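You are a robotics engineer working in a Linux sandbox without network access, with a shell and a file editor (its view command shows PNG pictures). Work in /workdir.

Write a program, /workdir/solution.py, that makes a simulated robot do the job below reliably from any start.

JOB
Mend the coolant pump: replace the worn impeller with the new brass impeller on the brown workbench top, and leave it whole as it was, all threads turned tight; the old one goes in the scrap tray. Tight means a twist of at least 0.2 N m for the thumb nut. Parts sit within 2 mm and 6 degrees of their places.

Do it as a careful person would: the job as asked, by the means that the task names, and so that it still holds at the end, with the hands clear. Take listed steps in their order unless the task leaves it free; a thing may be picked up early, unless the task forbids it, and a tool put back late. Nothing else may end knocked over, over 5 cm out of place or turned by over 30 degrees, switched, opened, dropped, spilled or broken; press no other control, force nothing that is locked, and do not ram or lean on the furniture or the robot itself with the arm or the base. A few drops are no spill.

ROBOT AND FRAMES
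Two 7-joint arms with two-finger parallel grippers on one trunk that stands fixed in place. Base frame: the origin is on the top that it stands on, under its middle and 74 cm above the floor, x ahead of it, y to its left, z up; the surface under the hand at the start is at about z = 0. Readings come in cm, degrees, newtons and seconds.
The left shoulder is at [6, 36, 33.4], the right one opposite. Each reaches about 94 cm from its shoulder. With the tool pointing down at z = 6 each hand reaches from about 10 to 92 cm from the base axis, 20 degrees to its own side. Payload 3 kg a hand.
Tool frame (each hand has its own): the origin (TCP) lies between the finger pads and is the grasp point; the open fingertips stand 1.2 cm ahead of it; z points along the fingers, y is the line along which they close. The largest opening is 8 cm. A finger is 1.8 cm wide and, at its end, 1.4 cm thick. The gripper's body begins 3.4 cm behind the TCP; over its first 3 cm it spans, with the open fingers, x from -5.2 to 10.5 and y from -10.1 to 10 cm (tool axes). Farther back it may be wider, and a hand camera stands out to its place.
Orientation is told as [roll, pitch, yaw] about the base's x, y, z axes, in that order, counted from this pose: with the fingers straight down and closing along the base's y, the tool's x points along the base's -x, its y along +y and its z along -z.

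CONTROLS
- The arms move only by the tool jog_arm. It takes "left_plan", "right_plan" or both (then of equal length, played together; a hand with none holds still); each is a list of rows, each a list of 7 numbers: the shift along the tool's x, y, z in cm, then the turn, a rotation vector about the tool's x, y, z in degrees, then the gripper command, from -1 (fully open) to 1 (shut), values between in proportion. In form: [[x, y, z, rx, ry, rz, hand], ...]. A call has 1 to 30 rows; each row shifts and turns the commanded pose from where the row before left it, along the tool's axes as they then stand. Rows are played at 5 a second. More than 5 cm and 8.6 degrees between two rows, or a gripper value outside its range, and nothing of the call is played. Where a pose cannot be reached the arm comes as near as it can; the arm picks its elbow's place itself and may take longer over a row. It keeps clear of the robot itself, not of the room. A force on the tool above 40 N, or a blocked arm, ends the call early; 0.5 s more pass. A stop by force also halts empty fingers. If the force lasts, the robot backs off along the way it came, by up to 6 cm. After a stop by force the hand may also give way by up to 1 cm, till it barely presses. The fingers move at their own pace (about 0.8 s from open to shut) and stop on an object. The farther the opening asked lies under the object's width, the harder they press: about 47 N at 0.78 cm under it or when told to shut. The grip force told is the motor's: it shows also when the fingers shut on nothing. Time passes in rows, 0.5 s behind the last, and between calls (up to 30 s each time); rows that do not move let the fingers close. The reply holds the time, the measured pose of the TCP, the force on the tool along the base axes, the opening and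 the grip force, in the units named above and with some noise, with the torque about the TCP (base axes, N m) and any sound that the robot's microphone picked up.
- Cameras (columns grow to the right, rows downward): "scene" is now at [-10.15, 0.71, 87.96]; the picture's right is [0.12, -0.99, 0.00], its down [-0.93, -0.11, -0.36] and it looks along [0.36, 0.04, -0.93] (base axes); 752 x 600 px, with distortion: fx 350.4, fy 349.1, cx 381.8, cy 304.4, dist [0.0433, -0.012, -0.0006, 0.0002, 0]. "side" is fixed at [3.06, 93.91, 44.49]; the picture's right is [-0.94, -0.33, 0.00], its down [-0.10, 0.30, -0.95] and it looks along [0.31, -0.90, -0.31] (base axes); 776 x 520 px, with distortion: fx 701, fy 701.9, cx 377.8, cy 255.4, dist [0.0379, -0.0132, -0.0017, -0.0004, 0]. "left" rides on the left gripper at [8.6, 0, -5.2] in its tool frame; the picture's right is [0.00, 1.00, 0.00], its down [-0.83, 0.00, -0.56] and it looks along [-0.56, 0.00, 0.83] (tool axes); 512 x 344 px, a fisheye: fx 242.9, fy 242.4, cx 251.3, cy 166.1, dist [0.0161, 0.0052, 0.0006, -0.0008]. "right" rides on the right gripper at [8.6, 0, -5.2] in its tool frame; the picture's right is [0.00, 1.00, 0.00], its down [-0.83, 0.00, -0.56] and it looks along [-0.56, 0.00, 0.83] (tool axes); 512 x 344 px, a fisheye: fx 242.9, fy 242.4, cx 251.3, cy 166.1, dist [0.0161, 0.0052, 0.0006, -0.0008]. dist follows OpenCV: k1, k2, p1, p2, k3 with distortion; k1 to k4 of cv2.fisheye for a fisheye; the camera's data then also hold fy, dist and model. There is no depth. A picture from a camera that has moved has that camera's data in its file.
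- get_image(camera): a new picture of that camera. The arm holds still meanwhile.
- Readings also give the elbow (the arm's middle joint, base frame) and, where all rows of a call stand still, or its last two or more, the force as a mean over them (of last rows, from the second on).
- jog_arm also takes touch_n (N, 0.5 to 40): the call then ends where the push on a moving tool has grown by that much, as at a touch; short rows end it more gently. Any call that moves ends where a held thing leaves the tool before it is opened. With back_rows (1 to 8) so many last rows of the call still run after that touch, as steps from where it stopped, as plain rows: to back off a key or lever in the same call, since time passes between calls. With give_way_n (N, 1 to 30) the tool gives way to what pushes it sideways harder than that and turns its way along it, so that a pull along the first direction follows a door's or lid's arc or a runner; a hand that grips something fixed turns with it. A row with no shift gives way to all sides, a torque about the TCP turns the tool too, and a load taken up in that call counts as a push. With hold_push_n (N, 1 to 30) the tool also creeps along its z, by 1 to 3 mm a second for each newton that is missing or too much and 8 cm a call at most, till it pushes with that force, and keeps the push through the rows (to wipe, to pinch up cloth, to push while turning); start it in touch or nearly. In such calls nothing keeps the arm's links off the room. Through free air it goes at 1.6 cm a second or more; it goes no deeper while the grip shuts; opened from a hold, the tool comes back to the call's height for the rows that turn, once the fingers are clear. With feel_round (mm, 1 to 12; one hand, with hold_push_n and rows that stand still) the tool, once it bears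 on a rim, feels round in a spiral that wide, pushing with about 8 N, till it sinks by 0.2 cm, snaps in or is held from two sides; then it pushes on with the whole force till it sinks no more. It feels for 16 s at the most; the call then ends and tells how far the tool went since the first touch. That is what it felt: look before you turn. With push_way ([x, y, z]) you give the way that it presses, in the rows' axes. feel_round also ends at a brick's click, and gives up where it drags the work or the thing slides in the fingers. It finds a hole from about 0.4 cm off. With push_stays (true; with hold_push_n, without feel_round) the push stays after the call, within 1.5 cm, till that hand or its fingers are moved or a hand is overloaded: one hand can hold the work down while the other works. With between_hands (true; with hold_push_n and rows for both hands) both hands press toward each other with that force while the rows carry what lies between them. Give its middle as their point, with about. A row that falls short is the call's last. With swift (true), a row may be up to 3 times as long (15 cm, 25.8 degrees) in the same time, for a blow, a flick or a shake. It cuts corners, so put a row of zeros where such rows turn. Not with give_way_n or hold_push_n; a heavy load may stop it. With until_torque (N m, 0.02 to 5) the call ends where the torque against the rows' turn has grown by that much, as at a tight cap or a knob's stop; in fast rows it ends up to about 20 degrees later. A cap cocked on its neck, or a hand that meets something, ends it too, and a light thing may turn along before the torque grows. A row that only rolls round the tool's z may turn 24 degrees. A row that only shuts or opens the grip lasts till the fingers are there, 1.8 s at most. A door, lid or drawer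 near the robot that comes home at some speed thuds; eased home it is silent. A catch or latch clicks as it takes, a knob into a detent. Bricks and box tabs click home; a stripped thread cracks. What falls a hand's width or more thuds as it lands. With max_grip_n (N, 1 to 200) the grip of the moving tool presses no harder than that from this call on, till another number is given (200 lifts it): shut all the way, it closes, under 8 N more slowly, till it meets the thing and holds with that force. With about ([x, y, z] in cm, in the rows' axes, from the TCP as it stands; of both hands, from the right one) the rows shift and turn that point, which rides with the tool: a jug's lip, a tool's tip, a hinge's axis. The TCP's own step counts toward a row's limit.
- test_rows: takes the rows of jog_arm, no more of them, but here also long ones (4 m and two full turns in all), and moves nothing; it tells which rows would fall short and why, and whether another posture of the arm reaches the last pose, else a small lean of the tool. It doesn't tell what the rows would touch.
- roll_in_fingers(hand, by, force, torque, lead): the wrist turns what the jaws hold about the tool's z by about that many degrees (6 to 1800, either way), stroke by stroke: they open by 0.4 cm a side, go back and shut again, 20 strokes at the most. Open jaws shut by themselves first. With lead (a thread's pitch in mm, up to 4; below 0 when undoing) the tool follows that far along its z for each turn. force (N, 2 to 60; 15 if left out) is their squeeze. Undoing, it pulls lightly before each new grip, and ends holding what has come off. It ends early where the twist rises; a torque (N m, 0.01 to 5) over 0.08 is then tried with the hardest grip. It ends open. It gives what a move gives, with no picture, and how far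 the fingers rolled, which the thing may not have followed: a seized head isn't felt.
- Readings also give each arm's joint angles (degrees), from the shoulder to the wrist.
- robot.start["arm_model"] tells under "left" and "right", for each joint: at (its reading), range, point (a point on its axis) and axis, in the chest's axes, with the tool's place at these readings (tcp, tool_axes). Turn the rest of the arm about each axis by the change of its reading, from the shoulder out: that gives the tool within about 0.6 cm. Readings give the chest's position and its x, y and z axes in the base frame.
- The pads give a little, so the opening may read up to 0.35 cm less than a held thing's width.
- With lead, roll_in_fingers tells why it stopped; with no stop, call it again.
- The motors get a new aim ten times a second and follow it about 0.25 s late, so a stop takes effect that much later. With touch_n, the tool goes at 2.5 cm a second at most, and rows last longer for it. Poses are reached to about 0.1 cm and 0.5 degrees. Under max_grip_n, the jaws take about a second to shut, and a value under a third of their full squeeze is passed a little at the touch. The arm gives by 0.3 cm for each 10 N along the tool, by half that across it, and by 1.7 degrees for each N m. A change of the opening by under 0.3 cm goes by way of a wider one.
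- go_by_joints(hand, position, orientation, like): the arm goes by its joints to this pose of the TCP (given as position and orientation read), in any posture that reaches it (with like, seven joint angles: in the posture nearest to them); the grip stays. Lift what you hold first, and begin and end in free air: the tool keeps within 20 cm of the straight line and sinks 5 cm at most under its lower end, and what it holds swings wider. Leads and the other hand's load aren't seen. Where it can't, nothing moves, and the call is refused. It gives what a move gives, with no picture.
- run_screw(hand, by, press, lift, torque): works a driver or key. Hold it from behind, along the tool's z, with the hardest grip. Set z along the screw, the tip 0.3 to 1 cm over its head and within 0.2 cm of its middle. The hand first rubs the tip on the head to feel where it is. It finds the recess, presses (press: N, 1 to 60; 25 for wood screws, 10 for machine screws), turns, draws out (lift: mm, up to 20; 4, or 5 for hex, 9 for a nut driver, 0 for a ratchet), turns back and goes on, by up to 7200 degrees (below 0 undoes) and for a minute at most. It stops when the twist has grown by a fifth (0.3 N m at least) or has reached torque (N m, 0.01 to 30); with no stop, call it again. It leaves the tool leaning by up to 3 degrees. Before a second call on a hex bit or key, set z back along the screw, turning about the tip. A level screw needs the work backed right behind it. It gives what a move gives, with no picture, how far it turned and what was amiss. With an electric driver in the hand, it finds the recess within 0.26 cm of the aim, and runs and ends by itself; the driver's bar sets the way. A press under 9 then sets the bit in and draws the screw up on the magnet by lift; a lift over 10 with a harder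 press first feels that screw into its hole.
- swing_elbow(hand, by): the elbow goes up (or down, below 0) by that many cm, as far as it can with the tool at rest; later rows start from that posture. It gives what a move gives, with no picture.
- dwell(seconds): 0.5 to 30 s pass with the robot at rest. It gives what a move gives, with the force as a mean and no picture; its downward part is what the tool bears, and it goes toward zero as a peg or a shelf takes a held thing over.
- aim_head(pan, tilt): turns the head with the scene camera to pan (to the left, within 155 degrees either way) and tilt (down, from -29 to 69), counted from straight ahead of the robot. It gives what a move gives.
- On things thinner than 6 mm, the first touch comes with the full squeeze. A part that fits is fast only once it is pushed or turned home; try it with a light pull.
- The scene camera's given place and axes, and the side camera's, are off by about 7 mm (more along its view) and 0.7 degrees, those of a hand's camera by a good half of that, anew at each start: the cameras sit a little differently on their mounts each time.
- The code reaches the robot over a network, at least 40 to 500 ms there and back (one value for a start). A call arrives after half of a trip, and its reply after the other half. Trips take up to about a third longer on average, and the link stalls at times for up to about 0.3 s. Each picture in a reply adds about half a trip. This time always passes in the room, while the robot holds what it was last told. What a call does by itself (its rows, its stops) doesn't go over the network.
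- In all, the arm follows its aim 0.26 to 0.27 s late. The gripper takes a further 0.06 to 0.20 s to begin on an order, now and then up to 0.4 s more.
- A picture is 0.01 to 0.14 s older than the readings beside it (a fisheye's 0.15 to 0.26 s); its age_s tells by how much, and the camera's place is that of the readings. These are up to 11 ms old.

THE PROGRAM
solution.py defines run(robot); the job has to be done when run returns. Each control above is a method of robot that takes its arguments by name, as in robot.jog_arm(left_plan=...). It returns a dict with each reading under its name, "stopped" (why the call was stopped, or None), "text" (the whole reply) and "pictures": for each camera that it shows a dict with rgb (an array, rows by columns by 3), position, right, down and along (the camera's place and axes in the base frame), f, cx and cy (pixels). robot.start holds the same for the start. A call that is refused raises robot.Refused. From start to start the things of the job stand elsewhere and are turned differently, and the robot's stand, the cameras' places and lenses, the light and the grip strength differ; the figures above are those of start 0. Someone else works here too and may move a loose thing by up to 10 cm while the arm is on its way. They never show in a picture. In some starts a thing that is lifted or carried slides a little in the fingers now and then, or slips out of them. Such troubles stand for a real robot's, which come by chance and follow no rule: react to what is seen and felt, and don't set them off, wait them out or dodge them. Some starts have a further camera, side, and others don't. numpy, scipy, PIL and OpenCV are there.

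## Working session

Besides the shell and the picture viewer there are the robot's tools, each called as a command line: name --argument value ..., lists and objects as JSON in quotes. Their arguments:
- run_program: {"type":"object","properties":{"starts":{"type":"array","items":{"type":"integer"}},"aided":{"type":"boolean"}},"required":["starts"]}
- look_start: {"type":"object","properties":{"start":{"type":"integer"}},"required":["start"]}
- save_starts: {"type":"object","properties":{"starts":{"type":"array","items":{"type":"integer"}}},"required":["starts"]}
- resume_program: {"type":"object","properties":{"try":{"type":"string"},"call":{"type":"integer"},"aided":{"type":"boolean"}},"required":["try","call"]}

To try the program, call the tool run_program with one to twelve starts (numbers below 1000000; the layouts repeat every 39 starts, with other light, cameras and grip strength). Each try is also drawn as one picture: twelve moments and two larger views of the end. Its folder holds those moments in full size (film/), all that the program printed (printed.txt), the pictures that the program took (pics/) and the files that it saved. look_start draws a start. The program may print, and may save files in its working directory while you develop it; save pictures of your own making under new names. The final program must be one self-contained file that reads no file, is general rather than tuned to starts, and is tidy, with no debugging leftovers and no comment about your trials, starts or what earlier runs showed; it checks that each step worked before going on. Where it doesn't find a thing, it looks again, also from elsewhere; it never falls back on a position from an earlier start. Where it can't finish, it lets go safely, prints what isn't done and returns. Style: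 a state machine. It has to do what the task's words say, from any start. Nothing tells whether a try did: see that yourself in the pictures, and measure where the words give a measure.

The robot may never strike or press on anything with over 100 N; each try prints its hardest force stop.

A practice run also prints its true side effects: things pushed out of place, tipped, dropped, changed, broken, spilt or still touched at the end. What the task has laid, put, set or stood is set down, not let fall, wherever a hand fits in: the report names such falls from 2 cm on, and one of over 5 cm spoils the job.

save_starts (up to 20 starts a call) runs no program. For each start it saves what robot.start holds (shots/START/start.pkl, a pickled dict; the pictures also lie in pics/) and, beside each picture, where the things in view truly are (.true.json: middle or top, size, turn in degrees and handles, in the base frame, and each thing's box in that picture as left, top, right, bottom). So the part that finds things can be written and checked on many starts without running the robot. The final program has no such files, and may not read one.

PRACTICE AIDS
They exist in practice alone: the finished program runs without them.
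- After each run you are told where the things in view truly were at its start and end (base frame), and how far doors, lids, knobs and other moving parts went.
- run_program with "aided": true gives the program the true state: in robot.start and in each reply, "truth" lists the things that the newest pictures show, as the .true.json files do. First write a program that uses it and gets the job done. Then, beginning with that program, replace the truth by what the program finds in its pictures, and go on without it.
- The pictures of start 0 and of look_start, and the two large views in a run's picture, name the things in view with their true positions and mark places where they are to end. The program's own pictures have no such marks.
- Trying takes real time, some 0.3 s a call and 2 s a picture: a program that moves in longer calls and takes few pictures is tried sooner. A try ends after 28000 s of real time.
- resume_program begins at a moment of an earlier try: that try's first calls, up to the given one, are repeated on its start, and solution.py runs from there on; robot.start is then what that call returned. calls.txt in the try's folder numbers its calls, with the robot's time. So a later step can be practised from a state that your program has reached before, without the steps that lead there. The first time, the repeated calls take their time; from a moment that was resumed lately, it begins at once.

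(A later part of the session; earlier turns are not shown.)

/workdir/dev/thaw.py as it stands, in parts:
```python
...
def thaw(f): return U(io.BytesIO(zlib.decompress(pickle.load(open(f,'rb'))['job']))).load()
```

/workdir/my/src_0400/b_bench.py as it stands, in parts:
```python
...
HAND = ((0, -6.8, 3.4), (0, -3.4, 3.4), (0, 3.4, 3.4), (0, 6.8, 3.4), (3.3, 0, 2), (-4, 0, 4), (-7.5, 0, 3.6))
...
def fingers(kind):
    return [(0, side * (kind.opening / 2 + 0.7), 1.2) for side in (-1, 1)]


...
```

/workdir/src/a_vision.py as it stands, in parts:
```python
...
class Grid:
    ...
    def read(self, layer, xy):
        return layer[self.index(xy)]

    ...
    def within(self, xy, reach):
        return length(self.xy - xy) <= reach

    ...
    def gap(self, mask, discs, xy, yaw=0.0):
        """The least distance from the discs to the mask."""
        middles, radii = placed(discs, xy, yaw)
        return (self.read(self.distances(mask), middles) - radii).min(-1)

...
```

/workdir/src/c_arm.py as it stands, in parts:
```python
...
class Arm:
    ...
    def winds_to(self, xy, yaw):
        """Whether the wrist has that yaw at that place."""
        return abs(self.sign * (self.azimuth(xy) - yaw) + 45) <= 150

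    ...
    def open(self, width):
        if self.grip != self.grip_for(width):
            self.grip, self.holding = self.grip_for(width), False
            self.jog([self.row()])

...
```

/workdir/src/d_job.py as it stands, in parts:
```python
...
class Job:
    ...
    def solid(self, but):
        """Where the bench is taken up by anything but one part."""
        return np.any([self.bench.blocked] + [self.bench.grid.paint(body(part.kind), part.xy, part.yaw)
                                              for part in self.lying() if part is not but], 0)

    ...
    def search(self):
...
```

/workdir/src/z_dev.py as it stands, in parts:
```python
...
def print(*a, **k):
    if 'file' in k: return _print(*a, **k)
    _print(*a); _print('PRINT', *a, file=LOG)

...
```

```bash
cd /workdir; for d in runs/033_* runs/034_*; do echo "--- $d $(grep -c '' $d/log.txt) $(grep '^==' $d/log.txt | tail -1)"; grep PRINT $d/log.txt | cut -c1-150; done
```

```text
--- runs/033_start0 628 == FINISH worn impeller call 560 t 1200.1 cpu 20
PRINT pick: the fingers shut to 0.0 cm instead of 5.73 cm
PRINT The pump is mended, and the worn impeller lies in the scrap tray.
--- runs/033_start1 514 == FINISH worn impeller call 456 t 945.2 cpu 5
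PRINT The pump is mended, and the worn impeller lies in the scrap tray.
--- runs/033_start13 401 == GIVE_UP worn impeller call 335 t 674.0 cpu 58
PRINT lift_off: the part has left the fingers
PRINT retrieve: the part has left the fingers
PRINT lift_off: something is in the way
PRINT lift_off: something is in the way
PRINT lift_off: something is in the way
PRINT lift_off: something is in the way
PRINT lift_off: something is in the way
PRINT Not done: the impeller is not on the pump; the chamber is not on the pump; the cover is not on the pump; the thumb nut is not on the pump; the w
--- runs/033_start15 678 == FINISH worn impeller call 590 t 1315.7 cpu 61
PRINT park: the part has left the fingers
PRINT scrap: the scrap tray is not where it was
PRINT The pump is mended, and the worn impeller lies in the scrap tray.
--- runs/033_start17 618 == GIVE_UP cover call 509 t 1059.1 cpu 89
PRINT park: the part has left the fingers
PRINT pick: the impeller cannot be gripped as usual
PRINT fit: the part has left the fingers
PRINT fit: the left hand does not reach [ 27. -15.   8. -90.]
PRINT fit: the left hand does not reach [ 27. -15.   8. -90.]
PRINT fit: the left hand does not reach [ 27. -15.   8. -90.]
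PRINT fit: the left hand does not reach [ 27. -15.   8. -90.]
PRINT Not done: the cover is not on the pump; the thumb nut is not on the pump; the thumb nuts are not known to be tight.
--- runs/033_start2 687 == FINISH None call 593 t 1203.4 cpu 68
PRINT park: the part has left the fingers
PRINT fit: the part has left the fingers
PRINT fit: the part has left the fingers
PRINT The pump is mended, and the worn impeller lies in the scrap tray.
--- runs/033_start29 894 == FINISH worn impeller call 790 t 1576.0 cpu 75
PRINT park: the part has left the fingers
PRINT fit: the cover stays 0.5 cm above its seat
PRINT fit: the part has left the fingers
PRINT tighten: a thumb nut still turned
PRINT tighten: a thumb nut still turned
PRINT The pump is mended, and the worn impeller lies in the scrap tray.
--- runs/033_start3 515 == FINISH worn impeller call 457 t 935.8 cpu 4
PRINT The pump is mended, and the worn impeller lies in the scrap tray.
--- runs/033_start36 810 == FINISH None call 709 t 1333.4 cpu 69
PRINT fit: the chamber stays 0.7 cm above its seat
PRINT fit: the chamber stays 0.3 cm above its seat
PRINT fit: the part has left the fingers
PRINT fit: the part has left the fingers
PRINT tighten: a thumb nut still turned
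PRINT The pump is mended, and the worn impeller lies in the scrap tray.
--- runs/033_start38 750 == FINISH worn impeller call 648 t 1261.2 cpu 69
PRINT fit: the part has left the fingers
PRINT fit: the part has left the fingers
PRINT The pump is mended, and the worn impeller lies in the scrap tray.
--- runs/033_start6 488 == FINISH None call 435 t 869.3 cpu 4
PRINT The pump is mended, and the worn impeller lies in the scrap tray.
--- runs/033_start9 636 == FINISH worn impeller call 556 t 1215.6 cpu 57
PRINT lift_off: the part has left the fingers
PRINT The pump is mended, and the worn impeller lies in the scrap tray.
--- runs/034_start13 405 == GIVE_UP impeller call 363 t 448.6 cpu 3
PRINT pick: the impeller cannot be gripped as usual
PRINT search: the left hand does not reach [  22.  -16.   42. -103.]
PRINT search: the left hand does not reach [  22.  -16.   42. -103.]
PRINT search: the left hand does not reach [  22.  -16.   42. -103.]
PRINT search: the left hand does not reach [  22.  -16.   42. -103.]
PRINT search: the left hand does not reach [  22.  -16.   42. -103.]
PRINT Not done: the impeller is not on the pump; the chamber is not on the pump; the cover is not on the pump; the thumb nut is not on the pump; the t
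--- runs/034_start17 742 == FINISH worn impeller call 641 t 1395.6 cpu 65
PRINT pick: the impeller cannot be gripped as usual
PRINT fit: the chamber stays 0.2 cm above its seat
PRINT fit: the chamber stays 0.3 cm above its seat
PRINT The pump is mended, and the worn impeller lies in the scrap tray.
--- runs/034_start44 474 == FINISH None call 421 t 851.9 cpu 4
PRINT The pump is mended, and the worn impeller lies in the scrap tray.
--- runs/034_start46 795 == FINISH None call 713 t 1055.8 cpu 43
PRINT pick: the fingers shut to 0.0 cm instead of 1.86 cm
PRINT pick: the impeller cannot be gripped as usual
PRINT The pump is mended, and the worn impeller lies in the scrap tray.
--- runs/034_start47 574 == FINISH worn impeller call 504 t 1046.8 cpu 18
PRINT fit: the thumb nut stays 0.6 cm above its seat
PRINT The pump is mended, and the worn impeller lies in the scrap tray.
--- runs/034_start49 612 == FINISH worn impeller call 535 t 1161.9 cpu 36
PRINT pick: the impeller cannot be gripped as usual
PRINT The pump is mended, and the worn impeller lies in the scrap tray.
--- runs/034_start50 538 == FINISH None call 483 t 960.8 cpu 4
PRINT tighten: a thumb nut still turned
PRINT The pump is mended, and the worn impeller lies in the scrap tray.
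--- runs/034_start51 508 == FINISH worn impeller call 450 t 927.7 cpu 4
PRINT The pump is mended, and the worn impeller lies in the scrap tray.
--- runs/034_start53 1762 == GIVE_UP thumb nut call 1482 t 2443.8 cpu 406
PRINT park: the part has left the fingers
PRINT fit: the part has left the fingers
PRINT search: the thumb nut is not to be seen
PRINT search: the thumb nut is not to be seen
PRINT search: the thumb nut is not to be seen
PRINT search: the thumb nut is not to be seen
PRINT search: the thumb nut is not to be seen
PRINT Not done: the thumb nut is not on the pump; the thumb nuts are not known to be tight.
--- runs/034_start55 564 == FINISH worn impeller call 497 t 1129.9 cpu 18
PRINT pick: the fingers shut to 0.0 cm instead of 1.86 cm
PRINT The pump is mended, and the worn impeller lies in the scrap tray.
--- runs/034_start57 575 == FINISH None call 510 t 956.2 cpu 21
PRINT pick: the cover is not where it was
PRINT tighten: a thumb nut still turned
PRINT The pump is mended, and the worn impeller lies in the scrap tray.
--- runs/034_start58 534 == FINISH None call 475 t 1031.6 cpu 4
PRINT tighten: a thumb nut still turned
PRINT The pump is mended, and the worn impeller lies in the scrap tray.
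```

```bash
cd /workdir; sed -n 1,32p runs/034_start13/log.txt | cut -c1-250; sed -n 236,266p runs/034_start13/log.txt | cut -c1-280; ls runs/034_start13 | head -50; cat dev/kin.py; cat dev/thaw.py
```

```text
== SURVEY None call 0 t 0 cpu 0
  1 t1.8 jog_6  [59.81, -0.3, 42.03] [0.0, 0.0, 0.0] F [0.3, 0.7, 0.2] Tz -0.01 gap 8.01 0.1 el [20, 27, 61] J [30, 16, 5]  
  2 t3.7 jog_6  [37.8, -44.26, 42.04] [0.0, 0.0, 0.0] F [-0.3, 0.7, -0.5] Tz -0.01 gap 7.99 0.1 el [-9, -32, 62] J [-16, -42, 1]  
  4 image scene
  5 t8.5 go_b0  [34.87, -79.23, 45.02] [0.1, 0.1, -56.3] F [-0.7, -0.8, 0.0] Tz 0.0 gap 7.99 0.0 el [8, -39, 66] J [-54, -8, -2]  
  6 t10.5 go_b0  [-1.42, -87.37, 45.03] [0.0, 0.0, -98.2] F [0.2, -0.2, 0.3] Tz -0.02 gap 7.99 0.0 el [5, -40, 66] J [-94, -8, -4]  
  7 t12.7 go_b0  [-33.8, -69.26, 44.97] [-0.1, -0.1, -140.0] F [0.5, -0.2, -0.9] Tz 0.01 gap 7.99 0.1 el [3, -38, 66] J [-135, -8, -4]  
== MEASURE None call 7 t 12.7 cpu 1
  8 t16.5 jog_16  [21.67, -15.74, 42.05] [-0.1, -0.1, -103.2] F [0.0, 0.3, -0.1] Tz 0.02 gap 8.01 0.1 el [7, 30, 65] J [46, -4, 27]  
  9 test 3 None
  10 t18.9 jog_8  [23.53, -21.52, 26.89] [0.2, 0.3, -103.1] F [-0.2, -0.1, -0.8] Tz -0.01 gap 8.01 0.0 el [13, 23, 62] J [48, 14, 27]  
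  11 t19.8 jog_1  [23.56, -21.5, 26.92] [0.2, 0.3, -103.1] F [0.26, 0.26, -0.2] Tz -0.02 gap 8.01 0.1 el [13, 23, 62] J [47, 14, 27]  
  12 image left
  13 test 4 row 3, 4 (row 3: the arm would meet the other arm; short by 10.0 cm and 1.0 degrees; another posture of the arm reaches the last pose)
  14 test 6 row 5, 6 (row 5: the arm would meet the other arm; short by 9.8 cm and 0.0 degrees; another posture of the arm reaches the last pose)
  15 test 4 None
  16 t24.6 jog_17  [21.52, -22.44, 16.92] [-0.3, -0.1, -41.1] F [-0.6, -0.3, -0.8] Tz 0.03 gap 8.01 0.0 el [15, 18, 59] J [56, 23, 20]  
  17 t25.5 jog_1  [21.54, -22.42, 16.96] [-0.3, -0.1, -41.0] F [0.0, -0.04, 0.06] Tz 0.04 gap 8.01 0.2 el [15, 18, 59] J [56, 23, 20]  
  18 image left
  19 test 3 None
  20 t28.7 jog_11  [28.59, -22.53, 17.14] [-0.1, 0.1, -90.8] F [0.7, 1.3, 0.1] Tz 0.05 gap 8.01 0.1 el [18, 18, 58] J [46, 27, 25]  
  21 t29.6 jog_1  [28.59, -22.53, 17.15] [-0.1, 0.0, -90.8] F [0.19, -0.25, 0.44] Tz 0.01 gap 8.01 0.2 el [18, 18, 58] J [46, 27, 25]  
  22 image left
  23 test 3 None
  24 t33.2 jog_13  [22.85, -15.14, 17.0] [-0.1, 0.0, -161.1] F [1.0, 0.3, -0.2] Tz 0.01 gap 8.01 0.0 el [16, 24, 62] J [31, 16, 41]  
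  25 t34.1 jog_1  [22.86, -15.14, 17.01] [-0.1, -0.1, -161.1] F [0.02, -0.16, 0.24] Tz 0.0 gap 8.01 0.0 el [16, 24, 62] J [31, 16, 41]  
  26 image left
ADJUST 4 [ 22.44 -20.07] -89.79 [-0.09 -0.15 -0.37] [ 0.38 -0.04 -0.35] 0.76 [22.5, -20.0, 7.9]
== MAP None call 26 t 34.1 cpu 1
  27 test 4 None
  28 t39.2 jog_19  [21.82, -15.76, 41.89] [0.3, -0.1, -103.2] F [0.1, -1.1, -0.1] Tz 0.0 gap 8.01 0.1 el [6, 29, 65] J [25, -6, 46]  
  29 t42.9 jog_15  [59.72, -0.09, 42.02] [-0.1, 0.2, -63.8] F [0.5, 0.5, 0.2] Tz 0.0 gap 8.01 0.0 el [22, 29, 61] J [11, 18, 28]  
  213 t418.3 jog_1  [20.04, -23.24, 13.45] [0.3, 0.2, -125.2] F [0.14, -0.47, 0.08] Tz 0.02 gap 7.13 0.0 el [19, 18, 57] J [42, 31, 36]  
  214 image left
== LIFT_OFF worn impeller call 214 t 418.3 cpu 3
  215 test 2 None
  216 t420.6 jog_6  [22.44, -20.12, 13.41] [-0.1, 0.1, -124.7] F [0.1, -0.3, -1.1] Tz -0.03 gap 7.13 0.1 el [19, 19, 58] J [38, 28, 37]  
  217 t422.0 jog_1  [22.42, -20.12, 13.4] [-0.2, 0.1, -124.7] F [-0.06, -0.08, 0.23] Tz -0.02 gap 3.27 0.2 el [19, 19, 58] J [38, 28, 37]  
  218 t425.9 jog_16 touch=4 [22.52, -20.08, 5.64] [-0.1, -0.4, -124.7] F [0.6, 0.2, 0.5] Tz 0.01 gap 3.27 0.0 el [22, 16, 54] J [42, 37, 30]  
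  219 t427.4 jog_4 touch=4 [22.29, -20.07, 4.36] [0.2, 0.2, -124.7] F [0.1, 0.2, -0.1] Tz -0.04 gap 3.27 0.0 el [21, 15, 54] J [44, 38, 29]  
  220 t428.2 jog_1  [22.32, -20.06, 4.51] [0.2, 0.3, -124.6] F [0.0, -0.2, -0.2] Tz 0.0 gap 3.27 0.1 el [22, 16, 54] J [44, 38, 29]  
  221 t429.5 jog_1 max_g=60 [22.4, -20.09, 4.53] [0.3, 0.2, -124.6] F [1.72, -1.26, 0.22] Tz 0.0 gap 1.76 47.3 el [22, 16, 54] J [44, 38, 29]  
  222 t431.6 jog_7  [22.23, -20.06, 8.38] [0.2, 0.3, -124.7] F [0.2, -0.4, -0.2] Tz 0.03 gap 1.76 47.0 el [20, 18, 56] J [41, 34, 32]  
== SCRAP worn impeller call 222 t 431.6 cpu 3
  223 test 5 None
  224 t436.7 jog_21  [24.19, -36.3, 13.46] [0.2, -0.1, 141.4] F [0.1, -0.4, -0.9] Tz -0.01 gap 1.76 47.1 el [22, 10, 45] J [47, 58, 45]  
  225 t437.5 jog_1  [24.19, -36.29, 13.47] [0.2, -0.1, 141.5] F [-0.03, -0.08, -0.45] Tz -0.01 gap 1.76 46.9 el [22, 10, 45] J [47, 58, 45]  
  226 image left
  227 t442.6 jog_20 touch=4 [24.24, -36.35, 3.69] [0.1, -0.1, 141.0] F [0.2, -0.3, 0.3] Tz 0.03 gap 1.76 46.7 el [23, 8, 40] J [50, 67, 40]  
  228 t444.4 jog_9 touch=4 [24.14, -36.31, 2.99] [0.1, -0.1, 141.0] F [0.1, -0.4, 0.3] Tz -0.01 gap 1.76 47.1 el [22, 8, 40] J [50, 68, 40] STOP stopped in row 6 (left hand): the force  
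  229 t445.5 jog_1  [24.15, -36.31, 2.99] [0.1, -0.1, 141.0] F [-0.16, -0.11, 0.21] Tz -0.01 gap 3.18 0.1 el [22, 8, 40] J [50, 68, 40]  
  230 test 2 None
  231 t447.7 jog_7  [24.06, -36.44, 13.6] [-0.3, -0.2, 141.5] F [-0.4, 0.2, 0.5] Tz -0.01 gap 3.18 0.1 el [22, 10, 45] J [48, 58, 44]  
  232 t448.6 jog_1  [24.06, -36.45, 13.6] [-0.3, -0.1, 141.5] F [0.19, -0.05, 0.12] Tz 0.01 gap 3.18 0.0 el [22, 10, 45] J [48, 58, 44]  
  233 image left
== PICK impeller call 233 t 448.6 cpu 3
PRINT pick: the impeller cannot be gripped as usual
== SEARCH impeller call 233 t 448.6 cpu 3
  234 test 4 row 1, 2, 3, 4 (row 1: the arm would meet the other arm; short by 13.3 cm and 0.0 degrees; another posture of the arm reaches the last pose)
  235 test 7 row 1, 2, 3, 4, 5, 6, 7 (row 1: the arm would meet the other arm; short by 13.3 cm and 0.0 degrees; another posture of the arm reaches the last pose)
  236 test 4 row 1, 2, 3, 4 (row 1: the arm would meet the other arm; short by 13.3 cm and 0.0 degrees; another posture of the arm reaches the last pose)
  237 test 6 row 1, 2, 3, 4, 5, 6 (row 1: the arm would meet the other arm; short by 13.3 cm and 0.0 degrees; another posture of the arm reaches the last pose)
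  238 test 4 row 1, 2, 3, 4 (row 1: the arm would meet the other arm; short by 13.3 cm and 0.0 degrees; another posture of the arm reaches the last pose)
calls.txt
film
film.png
log.txt
pics
printed.txt
s0026.pkl
s0040.pkl
s0066.pkl
s0075.pkl
s0130.pkl
s0139.pkl
s0147.pkl
s0156.pkl
s0164.pkl
s0173.pkl
s0177.pkl
s0185.pkl
s0194.pkl
s0201.pkl
s0210.pkl
s0214.pkl
s0222.pkl
s0233.pkl
s0259.pkl
s0285.pkl
s0311.pkl
s0337.pkl
s0363.pkl
solution.py
v0004.pkl
v0012.pkl
v0018.pkl
v0022.pkl
v0026.pkl
v0031.pkl
v0036.pkl
v0040.pkl
v0075.pkl
v0139.pkl
v0156.pkl
v0173.pkl
v0177.pkl
v0194.pkl
v0210.pkl
v0214.pkl
v0226.pkl
v0233.pkl
import numpy as np, pickle
from scipy.spatial.transform import Rotation as Rot
from scipy.optimize import least_squares
R0=np.diag([-1.,1,-1])
class Kin:
    def __init__(s,start,hand):
        m=start['arm_model'][hand]
        s.at=np.array(m['at']); s.rng=np.array(m['range'])
        s.pt=np.array(m['point'])+[0,0,33.4]; s.ax=np.array(m['axis']); s.ax/=np.linalg.norm(s.ax,axis=1)[:,None]
        s.tcp=np.array(m['tcp'])+[0,0,33.4]; s.R=np.array(m['tool_axes']).T
    def fk(s,q):
        R=np.eye(3); t=np.zeros(3); pts=[]
        for i in range(7):
            pts.append(R@s.pt[i]+t)
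            Ri=Rot.from_rotvec(s.ax[i]*np.radians(q[i]-s.at[i])).as_matrix()
            t=t+R@(s.pt[i]-Ri@s.pt[i]); R=R@Ri
        return R@s.tcp+t,R@s.R,np.array(pts)
    def ik(s,p,R,q0,w=0.002):
        def f(q):
            a,b,_=s.fk(q)
            return np.r_[a-p,30*Rot.from_matrix(b@R.T).as_rotvec(),w*(q-q0)]
        r=least_squares(f,np.clip(q0,s.rng[:,0]+1,s.rng[:,1]-1),bounds=(s.rng[:,0],s.rng[:,1]))
        return r.x,np.linalg.norm(r.fun[:6])
if __name__=='__main__':
    np.set_printoptions(precision=1,suppress=True)
    st=pickle.load(open('shots/0/start.pkl','rb'))
    k=Kin(st,'right')
    for z in (1,8,15,22):
      for r in (14,16,18,20,22,25,30,70,75,80,83):
        q,e=k.ik(np.array([6+r,-36,z]),R0,np.array([0,0,0,130,0,50,0.]))
        print(z,r,q,round(e,2))
import sys,pickle,io,zlib; sys.path.insert(0,'/workdir/src')
import d_job; from d_job import *
class U(pickle.Unpickler):
    def persistent_load(s, i):
        if i == 'spy': return None
        if i[0] == 'kind': return {k.name: k for k in (NUT, COVER, CHAMBER, IMPELLER, WORN)}[i[1]]
        if i[0] == 'enum': return getattr(d_job,i[1])[i[2]]
        return getattr(d_job,i[1])
def thaw(f): return U(io.BytesIO(zlib.decompress(pickle.load(open(f,'rb'))['job']))).load()
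```

View /workdir/runs/034_start13/film.png

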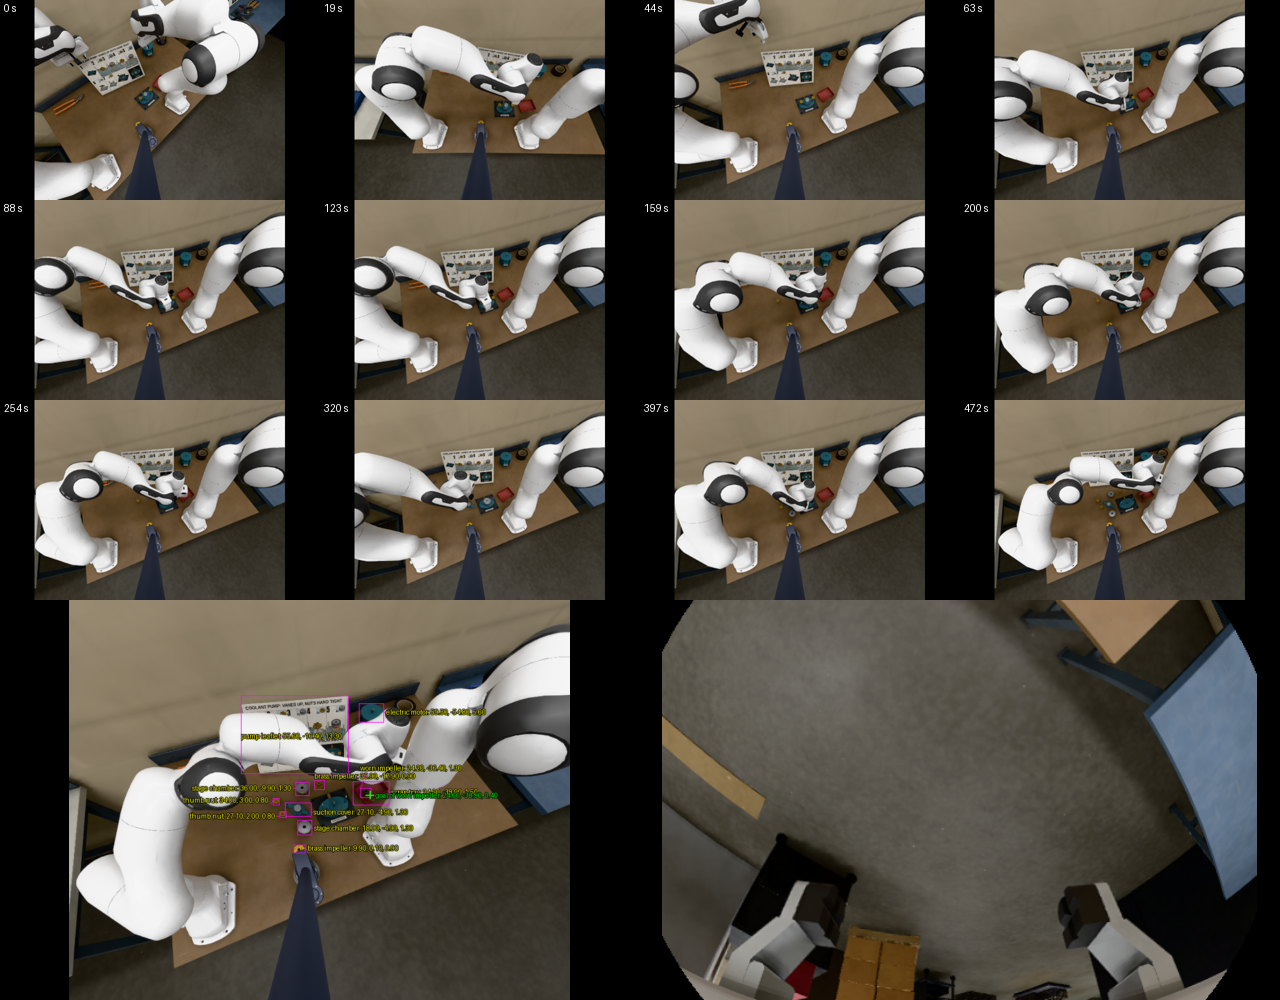

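```bash
cd /workdir; grep -n "^ *23[0-4] \|^ *36[45] " runs/034_start13/calls.txt | cut -c1-300; sed -n 261,263p runs/034_start13/log.txt; tail -2 runs/034_start13/log.txt; grep -h "meet" runs/03[34]*/log.txt | sed 's/.*: the arm would meet/meet/; s/;.*//' | sort | uniq -c
```

```text
230:230 445.6 s test_rows
231:231 447.7 s jog_arm
232:232 448.6 s jog_arm
233:233 448.7 s get_image
234:234 449.0 s test_rows
364:364 469.3 s jog_arm
365:365 471.4 s jog_arm
== SEARCH impeller call 233 t 448.6 cpu 3
  234 test 4 row 1, 2, 3, 4 (row 1: the arm would meet the other arm; short by 13.3 cm and 0.0 degrees; another posture of the arm reaches the last pose)
  235 test 7 row 1, 2, 3, 4, 5, 6, 7 (row 1: the arm would meet the other arm; short by 13.3 cm and 0.0 degrees; another posture of the arm reaches the last pose)
  364 t469.3 jog_1  [24.06, -36.45, 13.6] [-0.3, -0.1, 141.5] F [0.05, 0.0, -0.01] Tz 0.0 gap 4.15 0.1 el [22, 10, 45] J [48, 58, 44]  
  365 t471.4 jog_28  [24.15, -36.41, 16.79] [-0.3, -0.1, 141.5] F [0.1, -0.6, -0.8] Tz -0.02 gap 4.15 0.1 el [22, 11, 46] J [47, 56, 44]  left hand out of reach, approached as far as the arm can: row 7 (row 7: the arm would meet the other arm; short by 0.6 cm and 0.0 degrees)
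    311 meet the other arm
    108 meet the robot's body
```

```bash
cd /workdir/dev; cat > t29.py <<'EOF'
import sys,glob,re
from thaw import *
np.set_printoptions(precision=1,suppress=True,linewidth=200)
ims=[]
for run in sys.argv[1:]:
    log=open(f'../runs/{run}/log.txt').read().split('\n')
    k=[i for i,l in enumerate(log) if 'cannot be gripped' in l][0]
    call=int(re.search(r'call (\d+)',[l for l in log[:k] if l.startswith('==')][-1]).group(1))
    j=thaw(f'../runs/{run}/s{call:04d}.pkl'); part=j.new; j.part=part
    yaws=part.yaw+part.kind.period*np.arange(-6,7); g=j.bench.grid
    print(run,part.xy,call); print(yaws); print(j.worker.winds_to(part.xy,yaws)*1)
    print(g.gap(j.bench.tall,HAND,part.xy,yaws)); print(g.gap(j.solid(part),fingers(part.kind),part.xy,yaws))
    print('\n'.join(l[:200] for l in log[k-6:k+1]))
    im=np.zeros(g.xy.shape[:2]+(3,),np.uint8); im[j.solid(part)]=(0,120,0); im[j.bench.tall]=(0,0,200); im[g.within(part.xy,1)]=(0,255,255); im[g.within((0,0),.6)]=255
    ims.append(cv2.resize(im[50:190,70:190][::-1,::-1],None,fx=3,fy=3,interpolation=0))
cv2.imwrite('../my/maps.png',np.hstack(ims))
EOF
PYTHONPATH=. python t29.py 034_start13 034_start17 034_start46 034_start49
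```

```text
Traceback (most recent call last):
  File "/workdir/dev/t29.py", line 2, in <module>
    from thaw import *
  File "/workdir/dev/thaw.py", line 2, in <module>
    import d_job; from d_job import *
    ^^^^^^^^^^^^
  File "/workdir/src/d_job.py", line 1, in <module>
    from c_arm import *
  File "/workdir/src/c_arm.py", line 1, in <module>
    from b_bench import *
  File "/workdir/src/b_bench.py", line 1, in <module>
    from a_vision import *
  File "/workdir/src/a_vision.py", line 13, in <module>
    import cv2
ModuleNotFoundError: No module named 'cv2'
```

```bash
cd /workdir/dev; echo $PYTHONPATH; PYTHONPATH=.:$PYTHONPATH python t29.py 034_start13 034_start17 034_start46 034_start49
```

```text
034_start13 [9.8 0.2] 233
[-370.8 -310.8 -250.8 -190.8 -130.8  -70.8  -10.8   49.2  109.2  169.2  229.2  289.2  349.2]
[0 0 1 1 1 1 1 0 0 0 0 0 0]
[-3.6 -4.  -3.4 -1.4 -3.4 -3.4 -3.6 -4.  -3.4 -1.4 -3.4 -3.4 -3.6]
[1.5 0.9 0.6 1.5 0.9 0.6 1.5 0.9 0.6 1.5 0.9 0.6 1.5]
  229 t445.5 jog_1  [24.15, -36.31, 2.99] [0.1, -0.1, 141.0] F [-0.16, -0.11, 0.21] Tz -0.01 gap 3.18 0.1 el [22, 8, 40] J [50, 68, 40]  
  230 test 2 None
  231 t447.7 jog_7  [24.06, -36.44, 13.6] [-0.3, -0.2, 141.5] F [-0.4, 0.2, 0.5] Tz -0.01 gap 3.18 0.1 el [22, 10, 45] J [48, 58, 44]  
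  232 t448.6 jog_1  [24.06, -36.45, 13.6] [-0.3, -0.1, 141.5] F [0.19, -0.05, 0.12] Tz 0.01 gap 3.18 0.0 el [22, 10, 45] J [48, 58, 44]  
  233 image left
== PICK impeller call 233 t 448.6 cpu 3
PRINT pick: the impeller cannot be gripped as usual
034_start17 [13.3 -1.9] 204
[-338.5 -278.5 -218.5 -158.5  -98.5  -38.5   21.5   81.5  141.5  201.5  261.5  321.5  381.5]
[0 0 1 1 1 1 1 0 0 0 0 0 0]
[-3.3 -3.4 -1.  -1.4 -3.4 -3.6 -3.3 -3.4 -1.  -1.4 -3.4 -3.6 -3.3]
[1.4 0.8 1.9 1.4 0.8 1.9 1.4 0.8 1.9 1.4 0.8 1.9 1.4]
  201 test 2 None
  202 t436.7 jog_7  [20.86, -1.95, 13.37] [0.0, 0.0, -60.1] F [-0.6, -0.2, -0.4] Tz 0.0 gap 3.17 0.0 el [9, 29, 65] J [40, -1, 29]  
  203 t437.8 jog_1  [20.87, -1.96, 13.37] [0.0, 0.0, -60.1] F [-0.18, 0.09, 0.2] Tz 0.03 gap 3.17 0.2 el [9, 29, 65] J [40, -1, 29]  
  204 image left
SEEN 204 worn impeller 13.5 True err [ 0.01 -0.17] yaw -5.1 true [20.8, -2.0, 0.9] 0
== PICK impeller call 204 t 437.8 cpu 3
PRINT pick: the impeller cannot be gripped as usual
034_start46 [  3.8 -15.1] 253
[-378.5 -318.5 -258.5 -198.5 -138.5  -78.5  -18.5   41.5  101.5  161.5  221.5  281.5  341.5]
[0 0 1 1 1 1 1 0 0 0 0 0 0]
[ 0.9  1.6 -1.   0.9  1.6 -0.6  0.9  1.6 -1.   0.9  1.6 -0.6  0.9]
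[7.  7.3 7.8 7.  7.3 7.8 7.  7.3 7.8 7.  7.3 7.8 7. ]
  254 test 4 row 2, 3, 4 (row 2: the arm would meet the other arm; short by 1.7 cm and 14.0 degrees; another posture of the arm reaches the last pose)
  255 test 6 row 4, 5, 6 (row 4: the arm would meet the other arm; short by 1.7 cm and 0.0 degrees; another posture of the arm reaches the last pose)
  256 test 4 row 3, 4 (row 3: the arm would meet the robot's body; short by 13.4 cm and 0.0 degrees; another posture of the arm reaches the last pose)
  257 test 6 row 5, 6 (row 5: the arm would meet the robot's body; short by 12.4 cm and 0.0 degrees; another posture of the arm reaches the last pose)
  258 test 6 row 4, 5, 6 (row 4: the arm would meet the other arm; short by 1.2 cm and 23.0 degrees; another posture of the arm reaches the last pose)
  259 test 8 row 6, 7, 8 (row 6: the arm would meet the other arm; short by 1.6 cm and 0.0 degrees; another posture of the arm reaches the last pose)
PRINT pick: the impeller cannot be gripped as usual
034_start49 [10.8 -5.2] 205
[-376.8 -316.8 -256.8 -196.8 -136.8  -76.8  -16.8   43.2  103.2  163.2  223.2  283.2  343.2]
[0 0 1 1 1 1 1 0 0 0 0 0 0]
[-3.6 -3.4 -1.  -1.2 -3.4 -3.6 -3.6 -3.4 -1.  -1.2 -3.4 -3.6 -3.6]
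[1.3 0.6 1.5 1.3 0.6 1.5 1.3 0.6 1.5 1.3 0.6 1.5 1.3]
  202 test 2 None
  203 t439.5 jog_7  [17.15, -1.99, 13.46] [0.1, 0.0, 179.4] F [0.3, -0.6, -0.7] Tz 0.0 gap 3.14 0.2 el [7, 29, 66] J [34, -3, 41]  
  204 t440.5 jog_1  [17.15, -1.98, 13.45] [0.0, 0.0, 179.4] F [0.19, 0.0, 0.04] Tz 0.0 gap 3.14 0.0 el [7, 29, 66] J [34, -3, 41]  
  205 image left
SEEN 205 worn impeller 13.5 True err [0.01 0.15] yaw -5.5 true [17.1, -2.0, 0.9] 0
== PICK impeller call 205 t 440.5 cpu 3
PRINT pick: the impeller cannot be gripped as usual
```

View /workdir/my/maps.png

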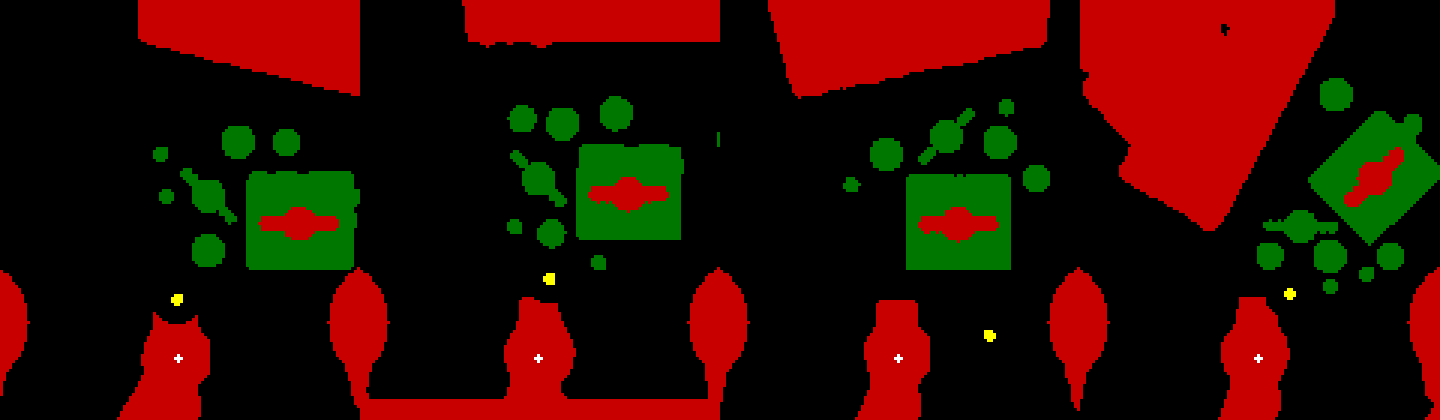

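```bash
cd /workdir; grep -n "PRINT" runs/034_start53/log.txt | head -3; n=$(grep -n "PRINT fit: the part has left" runs/034_start53/log.txt | cut -d: -f1); sed -n "$((n-16)),$((n+12))p" runs/034_start53/log.txt | cut -c1-260; echo; grep -h -B1 "has left the fingers" runs/03[1-4]*/log.txt | grep -v "^--" | cut -c1-230
```

```text
150:PRINT park: the part has left the fingers
412:PRINT fit: the part has left the fingers
666:PRINT search: the thumb nut is not to be seen
  346 test 3 None
  347 test 3 None
  348 t624.9 jog_13  [24.91, -2.01, 13.38] [-0.4, 0.1, -104.7] F [0.1, 0.1, -0.1] Tz 0.02 gap 6.59 0.0 el [11, 28, 65] J [18, 2, 44]  
  349 t625.6 jog_1  [24.91, -2.02, 13.38] [-0.4, 0.1, -104.7] F [-0.1, 0.13, -0.02] Tz 0.01 gap 6.59 0.1 el [11, 28, 65] J [18, 2, 44]  
  350 image left
SEEN 350 thumb nut 13.5 True err [ 0.02 -0.1 ] yaw 10.1 true [25.0, -2.1, 0.8] 0
  351 test 1 None
  352 t626.6 jog_1  [25.0, -2.29, 13.54] [0.1, 0.1, -105.2] F [0.0, -0.4, 0.2] Tz -0.01 gap 6.59 0.0 el [11, 28, 65] J [18, 2, 44]  
  353 t627.8 jog_1  [25.05, -2.27, 13.51] [0.1, 0.1, -105.2] F [-0.04, 0.19, 0.1] Tz 0.01 gap 4.02 0.0 el [11, 28, 65] J [18, 2, 44]  
  354 t632.5 jog_21 touch=4 [25.05, -2.39, 3.16] [0.1, 0.2, -104.7] F [0.6, -0.7, 0.1] Tz -0.03 gap 4.02 0.0 el [20, 22, 59] J [34, 23, 23]  
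  355 t633.3 jog_1  [25.04, -2.21, 3.15] [0.1, -0.3, -104.7] F [0.2, -0.5, 0.1] Tz -0.02 gap 4.02 0.1 el [20, 22, 59] J [34, 23, 22]  
  356 t634.9 jog_5 touch=4 [25.07, -2.16, 1.84] [0.1, -0.1, -105.1] F [0.3, 0.0, 0.1] Tz 0.02 gap 4.02 0.0 el [21, 22, 59] J [36, 26, 20]  
  357 t635.9 jog_1 max_g=60 [25.07, -2.16, 1.84] [0.1, -0.1, -105.1] F [-0.19, -0.22, 0.19] Tz -0.01 gap 2.58 41.1 el [21, 22, 59] J [36, 26, 20]  
== FIT thumb nut call 357 t 635.9 cpu 19
  358 test 3 None
  359 t639.3 jog_15  [27.49, -18.75, 13.4] [-0.4, 0.6, -105.1] F [-0.1, 0.4, 0.2] Tz 0.0 gap 0.0 30.3 el [21, 21, 58] J [33, 29, 37] STOP stopped in row 14 (left hand): the held  
PRINT fit: the part has left the fingers
== SEARCH thumb nut call 359 t 639.3 cpu 19
  360 test 4 None
  361 t644.1 jog_21  [26.16, -10.4, 30.02] [0.2, -0.1, -176.6] F [0.3, -0.2, -0.3] Tz 0.02 gap 0.0 30.9 el [6, 30, 66] J [20, -7, 45]  heard: thud, thud, thud, thud
  362 t644.9 jog_1  [26.17, -10.4, 30.01] [0.2, -0.1, -176.5] F [0.16, -0.1, -0.15] Tz 0.01 gap 0.0 31.2 el [6, 30, 66] J [20, -7, 45]  
  363 image left
  364 test 4 None
  365 t648.7 jog_15  [26.28, -10.54, 29.99] [0.0, 0.2, -96.3] F [1.1, 1.2, 0.1] Tz 0.01 gap 0.0 31.3 el [6, 30, 66] J [15, -7, 50]  
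  366 t649.5 jog_1  [26.28, -10.54, 29.99] [0.0, 0.2, -96.3] F [-0.17, -0.26, -0.18] Tz -0.03 gap 0.0 30.8 el [6, 30, 66] J [15, -7, 50]  
  367 image left
  368 test 3 None
  369 t653.0 jog_14  [26.24, -10.42, 29.97] [0.2, -0.1, -16.4] F [0.3, -0.6, 0.1] Tz -0.01 gap 0.0 30.9 el [4, 29, 65] J [4, -10, 60]  
  370 t653.8 jog_1  [26.25, -10.42, 29.97] [0.2, -0.1, -16.4] F [-0.5, 0.08, -0.16] Tz 0.02 gap 0.0 30.4 el [4, 29, 65] J [4, -10, 60]  

  503 t852.5 jog_6  [22.72, 25.13, 12.36] [0.0, 1.3, 104.8] F [0.2, 0.8, -0.1] Tz 0.0 gap 0.0 36.1 el [25, -17, 53] STOP stopped in row 6 (right hand): the held  
PRINT retrieve: the part has left the fingers
  755 t1250.2 jog_6  [22.67, 25.27, 12.55] [0.7, 2.0, 104.4] F [-0.2, 0.3, -1.2] Tz 0.01 gap 0.01 34.4 el [10, -13, 56] STOP stopped in row 6 (right hand): the held  
PRINT retrieve: the part has left the fingers
  205 t407.6 jog_8  [22.37, -19.96, 8.43] [0.1, 0.2, -125.1] F [-0.2, -0.6, 0.4] Tz 0.01 gap 0.0 33.1 el [21, 17, 56] STOP stopped in row 8 (left hand): the held t 
PRINT lift_off: the part has left the fingers
  249 t492.3 jog_17  [22.45, -20.11, 8.49] [0.0, -10.0, -104.9] F [-1.3, 0.1, 0.2] Tz -0.02 gap 0.0 33.0 el [18, 17, 57] STOP stopped in row 10 (left hand): the held  
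PRINT retrieve: the part has left the fingers
  158 t357.0 jog_14  [17.98, -15.09, 13.44] [-0.1, -0.2, -45.4] F [0.7, -0.9, 0.0] Tz 0.01 gap 0.0 38.5 el [11, 21, 62]  heard: thud
PRINT park: the part has left the fingers
  122 t284.2 jog_11  [29.8, -3.0, 13.51] [0.3, 0.0, -126.5] F [0.8, -0.6, -0.7] Tz 0.0 gap 0.0 33.0 el [13, 27, 64] STOP stopped in row 9 (left hand): the held t 
PRINT park: the part has left the fingers
  464 t981.3 jog_28  [29.88, 3.1, 12.97] [-0.1, -0.2, 47.8] F [-0.2, -0.2, 0.0] Tz 0.01 gap 0.01 20.8 el [11, 29, 65] STOP stopped in row 7 (left hand): the held t 
PRINT fit: the part has left the fingers
  119 t263.3 jog_22 touch=4 [37.12, -7.94, 5.08] [-0.3, 0.1, -135.1] F [-0.8, 0.1, -0.2] Tz 0.0 gap 0.0 30.6 el [20, 19, 58] STOP stopped in row 19 (left hand): the held  
PRINT park: the part has left the fingers
  255 t492.1 jog_15  [30.45, -3.47, 13.65] [-0.1, 0.1, -112.0] F [-0.1, 0.0, -0.7] Tz -0.02 gap 0.01 30.8 el [13, 26, 64] STOP stopped in row 11 (left hand): the held  
PRINT fit: the part has left the fingers
  353 t664.5 jog_27  [27.66, -9.79, 13.61] [0.1, 0.0, -40.3] F [-0.5, -0.7, -0.2] Tz -0.02 gap 0.0 30.0 el [13, 23, 63] STOP stopped in row 20 (left hand): the held  
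PRINT fit: the part has left the fingers
  238 t468.4 jog_21  [22.61, -24.96, 8.48] [0.1, -0.3, -125.1] F [0.0, 0.4, 0.1] Tz -0.03 gap 0.0 35.4 el [21, 15, 53] STOP stopped in row 2 (left hand): the held t 
PRINT park: the part has left the fingers
  458 t892.2 jog_15  [27.4, -12.18, 13.5] [0.1, -0.4, -89.6] F [-0.5, 0.1, -0.3] Tz 0.01 gap 0.02 35.7 el [17, 23, 61] STOP stopped in row 10 (left hand): the held  
PRINT fit: the part has left the fingers
  391 t706.4 jog_16  [23.1, 2.87, 13.29] [0.1, -0.3, -91.6] F [0.1, -0.4, -0.8] Tz 0.01 gap 0.02 29.8 el [7, 31, 66] STOP stopped in row 8 (left hand): the held t 
PRINT fit: the part has left the fingers
  470 t831.5 jog_16  [22.93, -5.9, 13.52] [0.3, 0.3, -132.8] F [-0.6, 0.2, 0.2] Tz 0.01 gap 0.0 29.2 el [11, 26, 64] STOP stopped in row 9 (left hand): the held t 
PRINT fit: the part has left the fingers
  274 t500.8 jog_16  [9.98, -17.7, 13.17] [0.4, -0.4, -120.3] F [-1.4, -0.2, -0.3] Tz -0.02 gap 0.02 35.3 el [15, 20, 60] STOP stopped in row 7 (left hand): the held t 
PRINT fit: the part has left the fingers
  336 t598.0 jog_27  [27.2, -23.92, 13.53] [0.0, 0.1, -100.8] F [-0.3, 0.0, -1.2] Tz -0.02 gap 0.0 31.3 el [18, 17, 57] STOP stopped in row 19 (left hand): the held  
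PRINT fit: the part has left the fingers
  114 t276.7 jog_6  [29.89, -19.61, 11.42] [0.0, 0.0, -45.0] F [-0.9, 0.5, 0.5] Tz 0.03 gap 0.02 27.3 el [17, 17, 58] STOP stopped in row 6 (left hand): the held t 
PRINT lift_off: the part has left the fingers
  135 t274.2 jog_18  [29.45, -6.1, 13.35] [0.0, -0.1, -114.5] F [0.3, 0.0, 0.5] Tz 0.0 gap 0.0 32.4 el [14, 26, 63] J [34, 10, 26] STOP stopped in row 10 (left hand): the held  
PRINT park: the part has left the fingers
  359 t639.3 jog_15  [27.49, -18.75, 13.4] [-0.4, 0.6, -105.1] F [-0.1, 0.4, 0.2] Tz 0.0 gap 0.0 30.3 el [21, 21, 58] J [33, 29, 37] STOP stopped in row 14 (left hand): the held  
PRINT fit: the part has left the fingers
```

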